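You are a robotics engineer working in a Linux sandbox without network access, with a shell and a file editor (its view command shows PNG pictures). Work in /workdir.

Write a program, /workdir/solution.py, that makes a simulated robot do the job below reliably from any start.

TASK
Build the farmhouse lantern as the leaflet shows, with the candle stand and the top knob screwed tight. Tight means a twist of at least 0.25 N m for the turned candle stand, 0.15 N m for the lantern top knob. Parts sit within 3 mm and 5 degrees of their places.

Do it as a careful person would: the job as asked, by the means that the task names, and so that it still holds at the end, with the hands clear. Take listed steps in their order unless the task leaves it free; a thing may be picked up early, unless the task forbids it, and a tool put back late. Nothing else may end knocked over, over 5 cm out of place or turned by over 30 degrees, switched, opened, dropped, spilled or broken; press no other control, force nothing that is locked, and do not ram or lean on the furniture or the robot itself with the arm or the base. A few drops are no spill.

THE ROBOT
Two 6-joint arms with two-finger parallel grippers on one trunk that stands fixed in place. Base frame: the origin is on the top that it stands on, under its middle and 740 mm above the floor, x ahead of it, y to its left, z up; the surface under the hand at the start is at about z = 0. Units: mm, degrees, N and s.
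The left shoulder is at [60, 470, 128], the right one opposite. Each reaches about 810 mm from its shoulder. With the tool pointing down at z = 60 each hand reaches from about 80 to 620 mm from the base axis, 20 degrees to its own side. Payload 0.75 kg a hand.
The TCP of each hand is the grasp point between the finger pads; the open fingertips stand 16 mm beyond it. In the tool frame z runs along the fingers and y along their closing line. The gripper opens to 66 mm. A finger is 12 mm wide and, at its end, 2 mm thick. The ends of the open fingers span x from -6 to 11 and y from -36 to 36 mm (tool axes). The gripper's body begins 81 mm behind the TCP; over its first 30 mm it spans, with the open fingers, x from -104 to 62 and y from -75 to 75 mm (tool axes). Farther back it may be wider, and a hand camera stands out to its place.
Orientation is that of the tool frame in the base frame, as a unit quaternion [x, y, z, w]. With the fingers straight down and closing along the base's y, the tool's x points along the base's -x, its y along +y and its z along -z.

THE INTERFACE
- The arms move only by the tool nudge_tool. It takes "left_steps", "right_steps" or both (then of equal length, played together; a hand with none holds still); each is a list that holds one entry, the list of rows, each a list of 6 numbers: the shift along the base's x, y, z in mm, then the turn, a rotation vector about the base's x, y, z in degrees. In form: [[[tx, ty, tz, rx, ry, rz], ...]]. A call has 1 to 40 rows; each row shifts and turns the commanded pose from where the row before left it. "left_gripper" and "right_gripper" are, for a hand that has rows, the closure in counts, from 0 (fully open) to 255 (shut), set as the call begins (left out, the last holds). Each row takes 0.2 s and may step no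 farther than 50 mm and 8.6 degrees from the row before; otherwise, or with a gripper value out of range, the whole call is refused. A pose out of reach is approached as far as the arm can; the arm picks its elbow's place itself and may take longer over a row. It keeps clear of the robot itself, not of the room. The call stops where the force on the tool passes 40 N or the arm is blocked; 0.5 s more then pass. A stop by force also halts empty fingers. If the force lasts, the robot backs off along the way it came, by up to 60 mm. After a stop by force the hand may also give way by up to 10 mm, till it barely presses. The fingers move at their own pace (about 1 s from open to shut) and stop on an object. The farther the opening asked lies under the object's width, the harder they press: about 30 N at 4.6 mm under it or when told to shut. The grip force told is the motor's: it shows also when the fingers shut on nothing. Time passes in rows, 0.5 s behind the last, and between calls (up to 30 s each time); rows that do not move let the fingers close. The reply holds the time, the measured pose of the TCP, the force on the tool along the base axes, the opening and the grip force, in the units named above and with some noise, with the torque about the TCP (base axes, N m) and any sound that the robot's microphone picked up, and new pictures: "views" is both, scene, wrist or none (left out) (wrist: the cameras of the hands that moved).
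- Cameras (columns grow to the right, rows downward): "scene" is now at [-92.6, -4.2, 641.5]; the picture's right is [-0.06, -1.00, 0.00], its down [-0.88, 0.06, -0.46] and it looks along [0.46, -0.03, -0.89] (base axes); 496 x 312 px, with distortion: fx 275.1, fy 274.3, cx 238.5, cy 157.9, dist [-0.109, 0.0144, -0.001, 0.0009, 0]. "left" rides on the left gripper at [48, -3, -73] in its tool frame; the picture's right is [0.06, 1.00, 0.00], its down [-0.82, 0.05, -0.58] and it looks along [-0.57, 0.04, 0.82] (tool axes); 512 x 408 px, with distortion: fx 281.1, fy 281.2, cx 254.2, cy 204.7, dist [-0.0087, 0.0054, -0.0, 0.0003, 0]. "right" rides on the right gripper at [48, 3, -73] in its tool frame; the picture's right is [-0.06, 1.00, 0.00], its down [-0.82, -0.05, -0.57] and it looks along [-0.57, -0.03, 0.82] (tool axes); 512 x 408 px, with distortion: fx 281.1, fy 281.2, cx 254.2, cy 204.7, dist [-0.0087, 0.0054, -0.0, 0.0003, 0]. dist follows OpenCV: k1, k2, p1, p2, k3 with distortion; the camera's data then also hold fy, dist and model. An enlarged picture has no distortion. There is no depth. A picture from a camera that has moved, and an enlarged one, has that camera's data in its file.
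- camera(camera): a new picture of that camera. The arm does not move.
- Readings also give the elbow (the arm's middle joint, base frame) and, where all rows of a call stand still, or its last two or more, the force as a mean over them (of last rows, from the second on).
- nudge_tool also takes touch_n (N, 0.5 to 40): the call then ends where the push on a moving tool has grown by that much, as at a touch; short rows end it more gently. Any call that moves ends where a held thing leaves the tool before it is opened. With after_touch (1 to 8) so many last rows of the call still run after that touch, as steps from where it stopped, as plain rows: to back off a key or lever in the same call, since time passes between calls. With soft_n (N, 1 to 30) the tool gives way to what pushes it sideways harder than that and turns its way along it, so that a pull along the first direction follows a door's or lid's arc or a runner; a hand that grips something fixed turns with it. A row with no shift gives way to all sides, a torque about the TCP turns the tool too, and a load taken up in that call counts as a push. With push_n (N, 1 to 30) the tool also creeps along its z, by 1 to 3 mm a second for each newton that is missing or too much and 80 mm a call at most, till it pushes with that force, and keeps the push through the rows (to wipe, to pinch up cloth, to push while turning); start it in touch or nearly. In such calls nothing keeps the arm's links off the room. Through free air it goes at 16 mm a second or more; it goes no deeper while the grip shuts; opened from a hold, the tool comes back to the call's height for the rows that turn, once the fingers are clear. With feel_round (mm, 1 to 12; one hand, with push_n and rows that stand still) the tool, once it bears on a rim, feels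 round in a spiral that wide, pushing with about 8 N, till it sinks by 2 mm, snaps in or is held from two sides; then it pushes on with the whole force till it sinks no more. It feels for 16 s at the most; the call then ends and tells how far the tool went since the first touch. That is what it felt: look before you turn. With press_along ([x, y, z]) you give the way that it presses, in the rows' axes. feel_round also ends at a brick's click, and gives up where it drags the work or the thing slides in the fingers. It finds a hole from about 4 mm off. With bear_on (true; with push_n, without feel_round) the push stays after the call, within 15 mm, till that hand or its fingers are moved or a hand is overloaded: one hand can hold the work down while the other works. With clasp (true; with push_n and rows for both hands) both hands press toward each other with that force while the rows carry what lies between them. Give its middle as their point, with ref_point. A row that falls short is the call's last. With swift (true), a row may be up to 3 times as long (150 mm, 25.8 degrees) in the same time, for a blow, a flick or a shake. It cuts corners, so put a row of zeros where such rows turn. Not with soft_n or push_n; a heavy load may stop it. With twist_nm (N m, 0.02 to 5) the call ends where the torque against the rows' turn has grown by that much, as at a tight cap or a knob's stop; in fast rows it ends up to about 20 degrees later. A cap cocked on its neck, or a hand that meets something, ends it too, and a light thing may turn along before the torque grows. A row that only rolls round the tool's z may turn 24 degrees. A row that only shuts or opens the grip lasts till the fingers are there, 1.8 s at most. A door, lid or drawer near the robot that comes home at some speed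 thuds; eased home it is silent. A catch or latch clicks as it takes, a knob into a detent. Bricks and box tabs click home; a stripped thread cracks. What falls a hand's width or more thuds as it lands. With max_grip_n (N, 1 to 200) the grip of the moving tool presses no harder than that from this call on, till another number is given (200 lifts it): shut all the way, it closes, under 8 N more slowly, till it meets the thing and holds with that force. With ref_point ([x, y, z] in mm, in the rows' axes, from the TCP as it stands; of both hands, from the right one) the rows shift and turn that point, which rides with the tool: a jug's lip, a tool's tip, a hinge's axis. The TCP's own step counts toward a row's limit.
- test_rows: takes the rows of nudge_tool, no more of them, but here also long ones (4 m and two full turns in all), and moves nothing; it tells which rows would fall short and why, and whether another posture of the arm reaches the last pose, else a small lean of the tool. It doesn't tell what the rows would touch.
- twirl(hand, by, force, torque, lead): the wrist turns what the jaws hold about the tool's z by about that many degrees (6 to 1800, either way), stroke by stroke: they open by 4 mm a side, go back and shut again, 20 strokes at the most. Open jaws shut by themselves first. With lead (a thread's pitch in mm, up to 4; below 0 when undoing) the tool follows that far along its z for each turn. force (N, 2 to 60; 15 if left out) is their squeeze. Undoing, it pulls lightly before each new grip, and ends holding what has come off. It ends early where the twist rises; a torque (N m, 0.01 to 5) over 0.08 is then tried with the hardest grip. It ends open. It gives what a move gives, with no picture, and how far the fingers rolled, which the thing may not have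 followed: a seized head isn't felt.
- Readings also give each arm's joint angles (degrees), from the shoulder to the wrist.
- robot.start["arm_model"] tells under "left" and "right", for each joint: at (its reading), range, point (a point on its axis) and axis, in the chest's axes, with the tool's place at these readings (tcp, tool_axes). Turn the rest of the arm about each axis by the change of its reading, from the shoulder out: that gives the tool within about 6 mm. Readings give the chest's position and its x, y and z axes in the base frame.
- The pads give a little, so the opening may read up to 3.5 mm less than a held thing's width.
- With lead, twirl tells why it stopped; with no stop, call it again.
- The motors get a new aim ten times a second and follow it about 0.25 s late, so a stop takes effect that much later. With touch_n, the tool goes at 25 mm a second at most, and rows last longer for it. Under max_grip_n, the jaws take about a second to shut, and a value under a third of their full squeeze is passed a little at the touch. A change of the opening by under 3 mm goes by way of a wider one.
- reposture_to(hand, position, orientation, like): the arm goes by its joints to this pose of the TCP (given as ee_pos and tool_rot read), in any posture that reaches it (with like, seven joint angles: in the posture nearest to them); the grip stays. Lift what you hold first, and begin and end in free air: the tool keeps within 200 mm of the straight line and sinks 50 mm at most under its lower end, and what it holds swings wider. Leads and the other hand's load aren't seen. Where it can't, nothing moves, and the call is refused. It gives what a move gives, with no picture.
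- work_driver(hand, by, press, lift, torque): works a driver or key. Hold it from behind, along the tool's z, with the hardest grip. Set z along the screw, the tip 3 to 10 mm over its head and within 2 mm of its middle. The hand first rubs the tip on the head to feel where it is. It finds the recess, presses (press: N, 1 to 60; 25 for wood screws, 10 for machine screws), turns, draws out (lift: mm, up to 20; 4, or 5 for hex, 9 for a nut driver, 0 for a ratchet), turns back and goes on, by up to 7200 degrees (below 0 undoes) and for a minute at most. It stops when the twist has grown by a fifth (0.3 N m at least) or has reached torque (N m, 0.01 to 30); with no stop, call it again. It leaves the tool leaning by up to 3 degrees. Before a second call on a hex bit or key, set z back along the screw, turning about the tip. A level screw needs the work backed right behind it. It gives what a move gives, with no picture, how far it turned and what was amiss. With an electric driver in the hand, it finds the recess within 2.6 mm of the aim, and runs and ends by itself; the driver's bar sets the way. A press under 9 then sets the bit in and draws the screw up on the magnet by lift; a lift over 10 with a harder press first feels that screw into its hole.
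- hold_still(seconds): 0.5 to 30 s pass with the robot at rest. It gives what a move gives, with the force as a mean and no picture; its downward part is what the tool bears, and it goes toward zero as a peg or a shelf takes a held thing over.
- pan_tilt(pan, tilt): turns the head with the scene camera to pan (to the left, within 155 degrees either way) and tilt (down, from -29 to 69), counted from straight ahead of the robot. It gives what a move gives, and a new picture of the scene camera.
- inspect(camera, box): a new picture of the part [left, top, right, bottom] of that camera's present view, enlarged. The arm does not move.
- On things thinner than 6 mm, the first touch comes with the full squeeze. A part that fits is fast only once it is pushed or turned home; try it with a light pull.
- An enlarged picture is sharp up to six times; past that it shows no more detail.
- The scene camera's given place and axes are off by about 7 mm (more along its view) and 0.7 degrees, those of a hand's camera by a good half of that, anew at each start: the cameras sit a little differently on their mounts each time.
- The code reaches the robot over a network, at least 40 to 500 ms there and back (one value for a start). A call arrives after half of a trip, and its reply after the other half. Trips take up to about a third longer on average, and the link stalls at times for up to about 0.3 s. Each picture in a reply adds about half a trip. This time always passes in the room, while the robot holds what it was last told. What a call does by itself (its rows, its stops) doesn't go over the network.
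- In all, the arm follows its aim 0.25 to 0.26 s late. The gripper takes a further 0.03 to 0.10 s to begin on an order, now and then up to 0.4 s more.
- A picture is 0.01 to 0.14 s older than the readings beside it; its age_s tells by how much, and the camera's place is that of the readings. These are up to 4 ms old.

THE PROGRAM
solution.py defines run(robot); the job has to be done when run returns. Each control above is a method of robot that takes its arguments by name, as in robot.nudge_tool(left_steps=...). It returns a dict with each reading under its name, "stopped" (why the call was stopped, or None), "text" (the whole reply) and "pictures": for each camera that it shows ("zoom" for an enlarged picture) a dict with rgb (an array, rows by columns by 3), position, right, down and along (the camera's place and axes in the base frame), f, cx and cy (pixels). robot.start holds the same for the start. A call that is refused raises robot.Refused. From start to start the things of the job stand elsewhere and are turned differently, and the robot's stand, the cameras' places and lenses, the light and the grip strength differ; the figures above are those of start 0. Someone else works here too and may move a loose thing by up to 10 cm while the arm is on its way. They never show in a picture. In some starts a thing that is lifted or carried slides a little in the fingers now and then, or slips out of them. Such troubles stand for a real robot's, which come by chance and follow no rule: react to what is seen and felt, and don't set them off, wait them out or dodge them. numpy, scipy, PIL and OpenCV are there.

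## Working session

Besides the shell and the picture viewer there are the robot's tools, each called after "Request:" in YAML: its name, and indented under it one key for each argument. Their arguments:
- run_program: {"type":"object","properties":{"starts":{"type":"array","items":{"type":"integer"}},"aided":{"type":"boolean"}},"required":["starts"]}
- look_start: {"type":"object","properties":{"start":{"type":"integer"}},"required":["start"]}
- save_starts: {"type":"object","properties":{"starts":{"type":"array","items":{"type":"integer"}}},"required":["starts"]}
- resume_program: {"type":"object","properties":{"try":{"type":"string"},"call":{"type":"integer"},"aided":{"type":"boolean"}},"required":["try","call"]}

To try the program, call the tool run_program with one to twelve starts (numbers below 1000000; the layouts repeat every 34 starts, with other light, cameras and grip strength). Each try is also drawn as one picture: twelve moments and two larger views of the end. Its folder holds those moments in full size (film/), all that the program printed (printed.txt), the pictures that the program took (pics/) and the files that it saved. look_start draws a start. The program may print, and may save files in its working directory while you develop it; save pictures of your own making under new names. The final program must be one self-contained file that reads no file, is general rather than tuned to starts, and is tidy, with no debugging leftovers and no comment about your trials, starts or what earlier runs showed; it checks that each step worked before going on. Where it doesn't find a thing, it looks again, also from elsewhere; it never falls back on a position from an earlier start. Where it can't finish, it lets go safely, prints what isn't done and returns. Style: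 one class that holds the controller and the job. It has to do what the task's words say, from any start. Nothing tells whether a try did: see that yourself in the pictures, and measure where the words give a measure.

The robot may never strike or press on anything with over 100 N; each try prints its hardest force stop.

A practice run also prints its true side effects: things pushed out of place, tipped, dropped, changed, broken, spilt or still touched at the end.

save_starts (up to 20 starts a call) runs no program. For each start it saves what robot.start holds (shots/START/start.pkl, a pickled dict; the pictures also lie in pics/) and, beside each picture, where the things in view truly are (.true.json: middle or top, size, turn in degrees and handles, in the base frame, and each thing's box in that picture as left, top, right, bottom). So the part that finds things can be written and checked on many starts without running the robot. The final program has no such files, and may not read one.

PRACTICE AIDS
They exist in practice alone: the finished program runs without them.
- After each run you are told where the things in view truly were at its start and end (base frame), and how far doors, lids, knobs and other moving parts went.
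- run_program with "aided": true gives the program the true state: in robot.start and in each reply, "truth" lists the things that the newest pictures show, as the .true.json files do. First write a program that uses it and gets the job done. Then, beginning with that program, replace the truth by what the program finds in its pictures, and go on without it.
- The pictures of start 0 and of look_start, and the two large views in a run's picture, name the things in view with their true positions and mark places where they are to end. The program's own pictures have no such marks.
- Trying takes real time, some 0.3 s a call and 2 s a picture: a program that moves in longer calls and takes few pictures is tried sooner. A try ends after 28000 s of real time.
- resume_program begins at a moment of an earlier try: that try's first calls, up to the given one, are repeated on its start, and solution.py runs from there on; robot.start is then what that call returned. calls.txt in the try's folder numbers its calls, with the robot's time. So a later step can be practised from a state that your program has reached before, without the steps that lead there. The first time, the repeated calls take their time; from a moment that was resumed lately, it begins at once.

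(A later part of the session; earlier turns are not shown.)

View /workdir/pics/m.png

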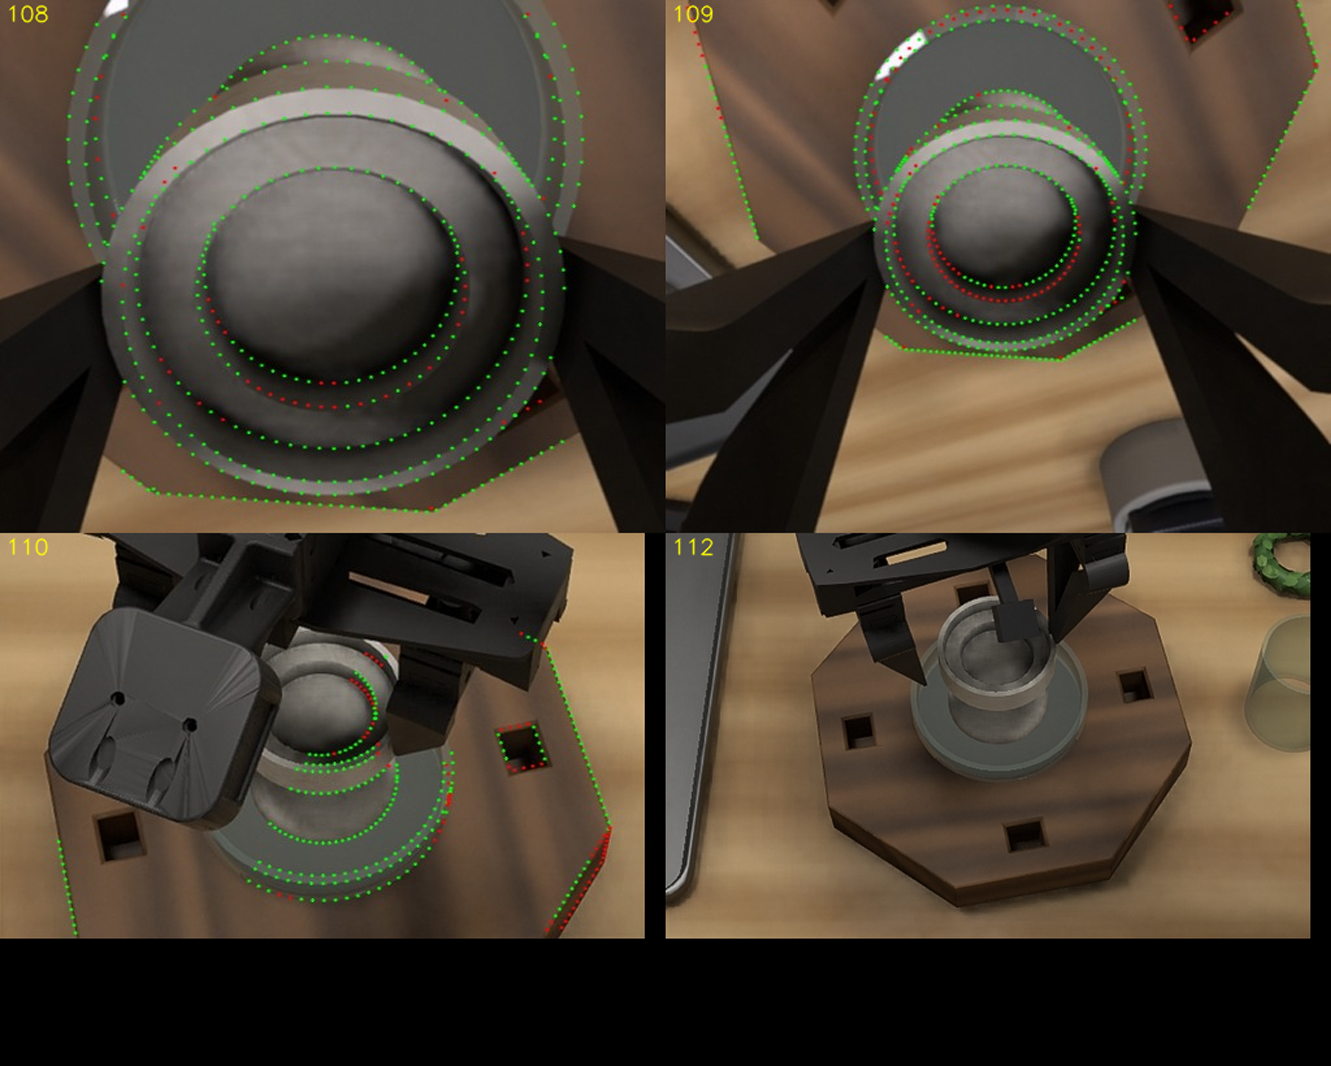

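View /workdir/runs/013_start9/film.png

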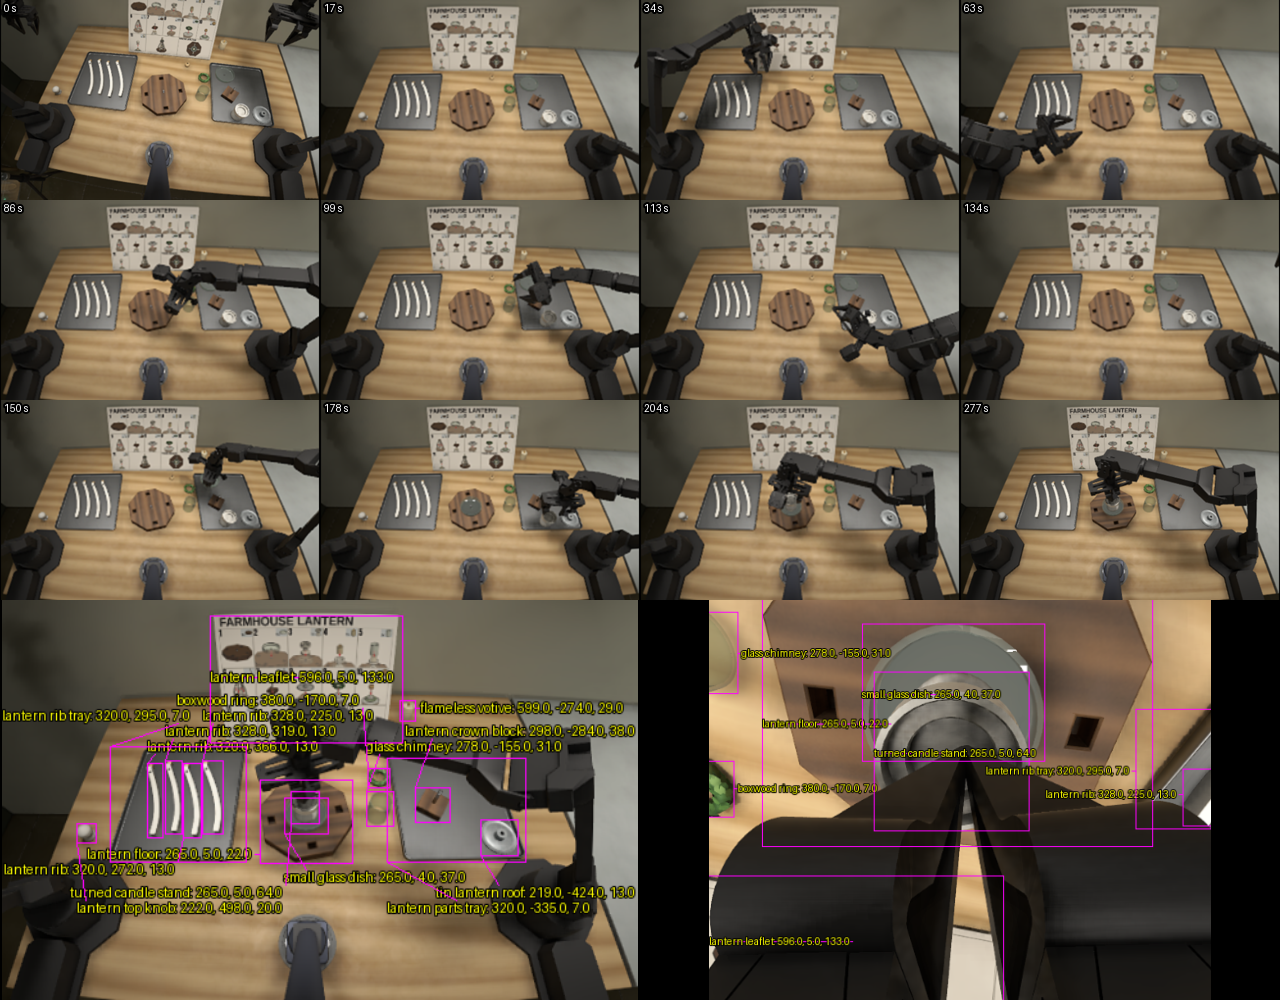

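```bash
cd /workdir && wc -l src/*.py dev/*.py && cat build.py
```

```text
   236 src/a_geom.py
   107 src/b_parts.py
   298 src/c_vis.py
   132 src/d_arm.py
   576 src/e_job.py
    47 dev/base.py
    21 dev/c1.py
    25 dev/c2.py
    20 dev/c3.py
    12 dev/c4.py
     8 dev/c5.py
    17 dev/d1.py
    25 dev/d2.py
    32 dev/d3.py
    33 dev/d4.py
    31 dev/g1.py
    30 dev/g2.py
    38 dev/g3.py
    22 dev/g4.py
    51 dev/g5.py
    19 dev/g6.py
     8 dev/g7.py
   104 dev/harness.py
    71 dev/kin.py
    75 dev/lib.py
    18 dev/mont.py
     6 dev/ov.py
    25 dev/p1.py
    12 dev/plot.py
    18 dev/t1.py
     7 dev/t2.py
    21 dev/t3.py
    15 dev/t4.py
    10 dev/t5.py
    11 dev/t6.py
    22 dev/x1.py
     9 dev/x2.py
  2212 total
import sys,glob
s=''.join(open(f).read() for f in sorted(glob.glob('/workdir/src/*.py')))
if sys.argv[1]!='final':
    s+=open('/workdir/dev/harness.py').read()+'\nRESUME=%r\n'%((sys.argv[2],int(sys.argv[3])) if len(sys.argv)>2 else None,)+open('/workdir/dev/'+sys.argv[1]+'.py').read()
open('/workdir/solution.py','w').write(s); compile(s,'s','exec')
```

```bash
cd /workdir && cat src/a_geom.py src/b_parts.py
```

```text
"""Builds the farmhouse lantern with two arms, guided by edge models of its parts."""
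import collections
import functools
import itertools

import cv2
import numpy as np
from scipy.optimize import least_squares
from scipy.sparse.csgraph import dijkstra
from scipy.spatial import ConvexHull
from scipy.spatial.transform import Rotation

UP = np.array([0.0, 0.0, 1.0])
SIGHT = 30  # gaps wider than this are not told apart


# ---------------------------------------------------------------- rigid motions (mm, degrees)

def unit(v):
    v = np.asarray(v, float)
    return v / np.maximum(np.linalg.norm(v, axis=-1, keepdims=True), 1e-12)


def turn(vector):
    return cv2.Rodrigues(np.radians(np.asarray(vector, float)))[0]


def turn_of(rotation):
    return Rotation.from_matrix(rotation).as_rotvec(degrees=True)


def spin(axis, angle):
    """The rotation about one of the three axes; a stack of them for a stack of angles."""
    cos, sin = np.cos(np.radians(angle)), np.sin(np.radians(angle))
    i, j = (axis + 1) % 3, (axis + 2) % 3
    rotation = np.zeros(np.shape(angle) + (3, 3))
    rotation[..., axis, axis] = 1
    rotation[..., i, i] = rotation[..., j, j] = cos
    rotation[..., j, i], rotation[..., i, j] = sin, -sin
    return rotation


rot_x, rot_y, rot_z = (functools.partial(spin, axis) for axis in range(3))
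inverse = np.linalg.inv


def frame(origin=(0, 0, 0), rotation=np.eye(3)):
    pose = np.zeros(np.broadcast_shapes(np.shape(origin)[:-1], rotation.shape[:-2]) + (4, 4))
    pose[..., :3, :3], pose[..., :3, 3], pose[..., 3, 3] = rotation, origin, 1
    return pose


def apply(pose, points):
    origin = pose[:3, 3] if pose.ndim == 2 else pose[..., None, :3, 3]
    return np.asarray(points, float) @ np.swapaxes(pose[..., :3, :3], -1, -2) + origin


def shifted(pose, shift):
    return frame(pose[..., :3, 3] + shift, pose[..., :3, :3])


def stepped(pose, step):
    """The pose after a shift and a turn about its own origin, both in the outer axes."""
    return frame(pose[..., :3, 3] + step[:3], turn(step[3:]) @ pose[..., :3, :3])


def step_between(start, end):
    return np.r_[end[:3, 3] - start[:3, 3], turn_of(end[:3, :3] @ start[:3, :3].T)]


def heading_of(vector):
    return np.degrees(np.arctan2(vector[1], vector[0]))


def level(angle):
    return np.array([np.cos(np.radians(angle)), np.sin(np.radians(angle)), 0.0])


def wrapped(angle, period=360.0):
    return (angle + period / 2) % period - period / 2


def lean_of(pose):
    return np.degrees(np.arccos(np.clip(pose[2, 2], -1, 1)))


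# ---------------------------------------------------------------- shapes

class Lathe:
    """A body of revolution about z. The profile (r, z) runs anticlockwise round its section;
    a third entry marks a corner that shows as a ring."""

    def __init__(self, profile, clear=False, pitch=2.0, fewest=16):
        self.profile = np.array([p[:2] for p in profile], float)
        self.sharp = np.array([len(p) > 2 for p in profile])
        self.clear = clear
        self.radius, self.top = self.profile.max(axis=0)
        self.bottom = self.profile[:, 1].min()
        self.middle = UP * (self.top + self.bottom) / 2
        self.corners = np.vstack([polygon(r * np.cos(np.pi / 16), 16, z) for r, z in self.profile])
        along = np.roll(self.profile, -1, axis=0) - self.profile
        self.normals = unit(np.c_[along[:, 1], -along[:, 0]])
        counts = np.where(self.profile[:, 0] > 0, np.clip(6.3 * self.profile[:, 0] / pitch, fewest, 72), 0).astype(int)
        self.ring = np.repeat(np.arange(len(counts)), counts)
        self.ring_angle = np.concatenate([(np.arange(n) + 0.5) * 2 * np.pi / max(n, 1) for n in counts])
        counts = np.maximum(np.linalg.norm(along, axis=1) / pitch, 1).astype(int)
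        self.side = np.repeat(np.arange(len(counts)), counts)
        self.side_share = np.concatenate([(np.arange(n) + 0.5) / n for n in counts])[:, None]
        outline = np.round((self.profile - [0, self.bottom - SIGHT]) * 4).astype(np.int32)
        section = np.zeros(outline.max(axis=0)[::-1] + 4 * SIGHT, np.uint8)
        cv2.fillPoly(section, [outline], 1)
        self.field = (cv2.distanceTransform(1 - section, cv2.DIST_L2, 5) - cv2.distanceTransform(section, cv2.DIST_L2, 5)) / 4

    def cloud(self):
        return skin([self.corners], 10.0)

    def edges(self, eye):
        """Points and tangents of the rings and the outline as seen from the eye, and which of them count."""
        r, z = self.profile[self.ring].T
        cos, sin = np.cos(self.ring_angle), np.sin(self.ring_angle)
        radial = eye[0] * cos + eye[1] * sin - r
        after, before = self.normals[self.ring], self.normals[self.ring - 1]
        faces_after = after[:, 0] * radial + after[:, 1] * (eye[2] - z) > 0
        faces_before = before[:, 0] * radial + before[:, 1] * (eye[2] - z) > 0
        shows = np.where(self.sharp[self.ring], faces_after | faces_before | self.clear,
                         (faces_after != faces_before) & (not self.clear))
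        points, tangents, valid = [np.c_[r * cos, r * sin, z]], [np.c_[-sin, cos, 0 * z]], [shows]
        start, end = self.profile[self.side], np.roll(self.profile, -1, axis=0)[self.side]
        r, z = (start + self.side_share * (end - start)).T
        nr, nz = self.normals[self.side].T
        grazing = (nr * r + nz * (z - eye[2])) / ((nr + 1e-9) * max(np.hypot(eye[0], eye[1]), 1e-6))
        for sign in (1, -1):
            angle = np.arctan2(eye[1], eye[0]) + sign * np.arccos(np.clip(grazing, -1, 1))
            cos, sin = np.cos(angle), np.sin(angle)
            points.append(np.c_[r * cos, r * sin, z])
            tangents.append(np.c_[-nz * cos, -nz * sin, nr])
            valid.append((np.abs(grazing) < 0.97) & (nr > 0.1))
        return np.vstack(points), np.vstack(tangents), np.concatenate(valid)

    def hides(self, points, eye):
        hidden = np.zeros(len(points), bool)
        if self.clear:
            return hidden
        rays = unit(eye - points)
        size = np.hypot(self.radius, (self.top - self.bottom) / 2)
        nearest = ((self.middle - points) * rays).sum(axis=1)
        near = np.flatnonzero(np.linalg.norm(points + rays * nearest[:, None] - self.middle, axis=1) < size)
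        reach = np.maximum(nearest[near, None] + np.arange(-size, size, 1.0), 0)
        probes = points[near, None] + rays[near, None] * reach[..., None]
        hidden[near] = ((self.distance(probes) < -0.6) & (reach > 0.5)).any(axis=1)
        return hidden

    def distance(self, points):
        rows = np.clip((points[..., 2] - self.bottom + SIGHT) * 4 + 0.5, 0, self.field.shape[0] - 1).astype(int)
        columns = np.minimum(np.hypot(points[..., 0], points[..., 1]) * 4 + 0.5, self.field.shape[1] - 1).astype(int)
        return self.field[rows, columns]


class Solid:
    """Convex pieces, given by their corners, with the straight edges that show and any turned pieces."""

    def __init__(self, pieces, lines=(), turned=(), pitch=3.0, margin=-0.3):
        self.margin = margin
        self.pieces = list(pieces)
        self.corners = np.vstack(self.pieces + [piece.corners for piece in turned])
        self.middle = np.vstack(self.pieces).mean(axis=0)
        self.hulls = [np.unique(ConvexHull(piece).equations.round(6), axis=0) for piece in pieces]
        self.turned = list(turned)
        self.lines = np.array(lines, float).reshape(-1, 2, 3)
        counts = np.maximum(np.linalg.norm(self.lines[:, 1] - self.lines[:, 0], axis=1) / pitch, 1).astype(int)
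        self.line = np.repeat(np.arange(len(counts)), counts)
        self.share = np.array([(i + 0.5) / n for n in counts for i in range(n)]).reshape(-1, 1)

    def edges(self, eye):
        start, end = self.lines[self.line, 0], self.lines[self.line, 1]
        sets = [(start + self.share * (end - start), unit(end - start), np.ones(len(start), bool))]
        sets += [piece.edges(eye) for piece in self.turned]
        return tuple(np.concatenate(column) for column in zip(*sets))

    def cloud(self):
        return skin(self.pieces + [piece.corners for piece in self.turned], 10.0)

    def hides(self, points, eye):
        hidden = np.zeros(len(points), bool)
        for planes in self.hulls:
            if (planes[:, :3] @ eye + planes[:, 3]).max() < 5:
                continue
            outside = points @ planes[:, :3].T + planes[:, 3] - self.margin
            rate = (eye - points) @ planes[:, :3].T
            crossing = -outside / np.where(np.abs(rate) < 1e-9, 1e-9, rate)
            enter = np.where(rate < 0, crossing, 0).max(axis=1)
            hidden |= np.maximum(enter, 0) < np.where(rate < 0, 1, crossing).min(axis=1)
        for piece in self.turned:
            hidden |= piece.hides(points, eye)
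        return hidden

    def distance(self, points):
        gaps = [(points @ planes[:, :3].T + planes[:, 3]).max(axis=1) for planes in self.hulls]
        return np.min(gaps + [piece.distance(points) for piece in self.turned], axis=0)


def skin(pieces, pitch):
    """Points about a pitch apart all over the hulls of convex pieces."""
    points = [piece[ConvexHull(piece).vertices] for piece in pieces]
    for piece in pieces:
        for triangle in piece[ConvexHull(piece).simplices]:
            n = int(np.linalg.norm(triangle - np.roll(triangle, 1, axis=0), axis=1).max() / pitch) + 1
            points.append(np.array([(i, j, n - i - j) for i in range(n + 1) for j in range(n + 1 - i)]) / n @ triangle)
    corners, points = np.vstack(points[:len(pieces)]), np.vstack(points)
    return np.vstack([thinned(corners, 2.0), thinned(points, pitch)])


def thinned(points, pitch):
    return points[np.unique(np.round(points / pitch), axis=0, return_index=True)[1]]


def box(xs, ys, zs):
    return np.array(list(itertools.product(xs, ys, zs)), float)


def polygon(apothem, sides, z, middle=(0, 0)):
    return np.array([level((i + 0.5) * 360 / sides) * apothem / np.cos(np.pi / sides) + [*middle, z]
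                     for i in range(sides)])


def loop(corners):
    return list(zip(corners, np.roll(corners, -1, axis=0)))


def prism(apothem, sides, bottom, top):
    """The corners and the edges of an upright regular prism."""
    low, high = polygon(apothem, sides, bottom), polygon(apothem, sides, top)
    return np.vstack([low, high]), loop(low) + loop(high) + list(zip(low, high))


# ---------------------------------------------------------------- the parts and the hand

RING = "ring"
TRAY_BED = 4.0
FLOOR_FEET, FLOOR_TOP, STUD_TOP, MORTISE_RADIUS = 3.0, 29.0, 43.0, 74.0
BLOCK_TOP, ROD_TOP = 19.0, 68.0
RIB_HEIGHTS = [0, 24, 40, 56, 72, 90, 110, 130, 155, 181.8, 187.2]
RIB_MIDDLES = [0, 0, -0.9, -3.8, -7.9, -13.5, -21.0, -29.6, -41.7, -56, -56]


def rectangle(x, half_x, half_y, z):
    return box([x - half_x, x + half_x], [-half_y, half_y], [z])[[0, 1, 3, 2]]


def bolt(foot, top):
    return Lathe([(0, foot), (4, foot, RING), (4, top - 1), (3, top, RING), (0, top)])


def floor_shape():
    corners, lines = prism(95, 8, FLOOR_FEET, FLOOR_TOP)
    for angle in (0, 90, 180, 270):
        lines += loop(rectangle(MORTISE_RADIUS, 6.7, 8.7, FLOOR_TOP - 1.1) @ rot_z(angle).T)
    return Solid([corners - (corners[:, 2:] > FLOOR_FEET) * UP], lines, [bolt(FLOOR_TOP, STUD_TOP)])


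def block_shape():
    corners, lines = prism(29, 4, 0, BLOCK_TOP)
    return Solid([corners], lines, [bolt(BLOCK_TOP, ROD_TOP)], pitch=2.0)


def rib_shape():
    """A rib stands on its foot at the origin and bends toward -x."""
    body = [rectangle(0, 4.9, 6.6, 0), rectangle(0, 6.2, 8, 1.4)]
    body += [rectangle(x, 6.2, 8, z) for x, z in zip(RIB_MIDDLES[1:], RIB_HEIGHTS[1:])]
    tenon = [rectangle(RIB_MIDDLES[-1], half, half, z) for half, z in ((5.45, 187), (5.45, 194), (2.5, 200))]
    pieces, lines = [], loop(body[0]) + loop(body[-1]) + loop(tenon[-1])
    for sections in (body, tenon):
        for low, high in zip(sections, sections[1:]):
            pieces.append(np.vstack([low, high]))
            lines += list(zip(low, high))
    return Solid(pieces, lines)


def tray_shape():
    """The rim of a tray whose long side runs along x."""
    rims = [box([s * 147, s * 155], [-135, 135], [0, 14]) for s in (1, -1)]
    rims += [box([-155, 155], [s * 127, s * 135], [0, 14]) for s in (1, -1)]
    lines = [([s * 153.6, -115, 14], [s * 153.6, 115, 14]) for s in (1, -1)]
    lines += [([-135, s * 134, 14], [135, s * 134, 14]) for s in (1, -1)]
    return Solid(rims, lines, pitch=6.0)


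def leaflet_shape():
    """It stands on its lower edge, along y, and leans back toward +x."""
    face = np.array([[0, -210, 2], [0, 210, 2], [150, 210, 265], [150, -210, 265]], float)
    return Solid([np.vstack([face, box([0, 193], [-210, 210], [0])])], loop(face), pitch=6.0)


SHAPES = {
    "tray": tray_shape(),
    "leaflet": leaflet_shape(),
    "pole": Solid([np.vstack([polygon(56, 8, 0), polygon(56, 8, 20)]),
                   np.vstack([polygon(36, 8, 0), polygon(30, 8, 560, (-125, 0))])]),
    "plinth": Solid([np.vstack([polygon(112, 8, 0), polygon(112, 8, 25)]),
                     np.vstack([polygon(75, 8, 0), polygon(75, 8, 170)])]),
    "floor": floor_shape(),
    "block": block_shape(),
    "rib": rib_shape(),
    "dish": Lathe([(4.5, 0, RING), (43.5, 0), (45.15, 1.45, RING), (46, 16, RING), (43, 16, RING), (42, 3.5),
                   (4.5, 3.5, RING)], clear=True, fewest=48),
    "stand": Lathe([(0, 12), (4.3, 12), (4.3, 0, RING), (26, 0, RING), (26, 4.9), (21.4, 10), (13.6, 14.4), (11.3, 19),
                    (11.3, 25), (12.7, 30.2), (29, 40, RING), (29, 54, RING), (26.4, 54, RING), (26.4, 46.3, RING),
                    (18.2, 46.3, RING), (18.2, 40, RING), (0, 40)]),
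    "votive": Lathe([(0, 0), (15.5, 0), (17, 1.1), (17, 42, RING), (14.5, 42, RING), (14.5, 39.6), (2, 39.6),
                     (3.8, 44.5), (2.4, 52), (0, 57)]),
    "chimney": Lathe([(22.1, 0, RING), (24.5, 0, RING), (24.5, 62, RING), (22.1, 62, RING)], clear=True),
    "roof": Lathe([(4.5, 0), (41.5, 0, RING), (41.5, 3, RING), (12, 3, RING), (12, 18, RING), (4.5, 18, RING)]),
    "ring": Lathe([(21 + 6.3 * np.cos(a), 7 + 6.3 * np.sin(a)) for a in np.radians(np.arange(-90, 270, 30))]),
    "bead": Lathe([(4.5, 0, RING), (6.9, 0.8), (10.2, 3), (11.95, 6.3), (12.5, 10), (11.95, 13.7), (10.2, 17),
                   (6.9, 19.2), (4.5, 20, RING)], pitch=1.5),
    "knob": Lathe([(0, 10), (4.2, 10), (4.2, 0, RING), (13.6, 0, RING), (13.6, 3.9, RING), (11.6, 5), (8.6, 8), (9.7, 12),
                   (12.8, 16), (15.55, 20), (15.55, 28), (14.05, 32), (9.9, 36), (5.2, 38.8), (0, 40)], pitch=1.5),
}


@functools.lru_cache(maxsize=None)
def hand_shape(opening):
    """The hand in the tool frame: two fingers, their carriages, the rail, the motor, the camera and a bracket."""
    inner = opening / 2
    finger = np.vstack([box([-2, 9], [inner, inner + 2.7], [15.5]), box([-21, 22], [inner + 4, inner + 22], [-30]),
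                        box([-31, 30], [inner + 7, inner + 30], [-58])])
    carriage = box([-31, 30], [inner + 7, inner + 30], [-81, -58])
    body = [box([-24, 24], [-64, 64], [-112, -81]), box([-36, 24], [-32, 32], [-215, -112]),
            box([24, 62], [-16, 16], [-102, -68]), box([-112, -24], [-25, 25], [-132, -80])]
    return Solid([piece * [1, side, 1] for piece in (finger, carriage) for side in (1, -1)] + body, margin=1.0)


def finger_edges(opening):
    """The edges of the fingers that their own camera sees."""
    lines = []
    for side in (1, -1):
        tip, heel, outer_tip, back, outer_back = (
            np.array([x, side * (opening / 2 + y), z]) for x, y, z in
            ((-1.1, 0, 15.3), (8.45, 0, 15.3), (8.45, 2.7, 15.3), (-21.35, 5.65, -40.3), (18, 21.2, -30.3)))
        lines += [(tip, back), (tip, heel), (outer_tip, outer_back)]
    return Solid([box([-1, 1], [-1, 1], [-200, -199])], lines, pitch=1.5)
```

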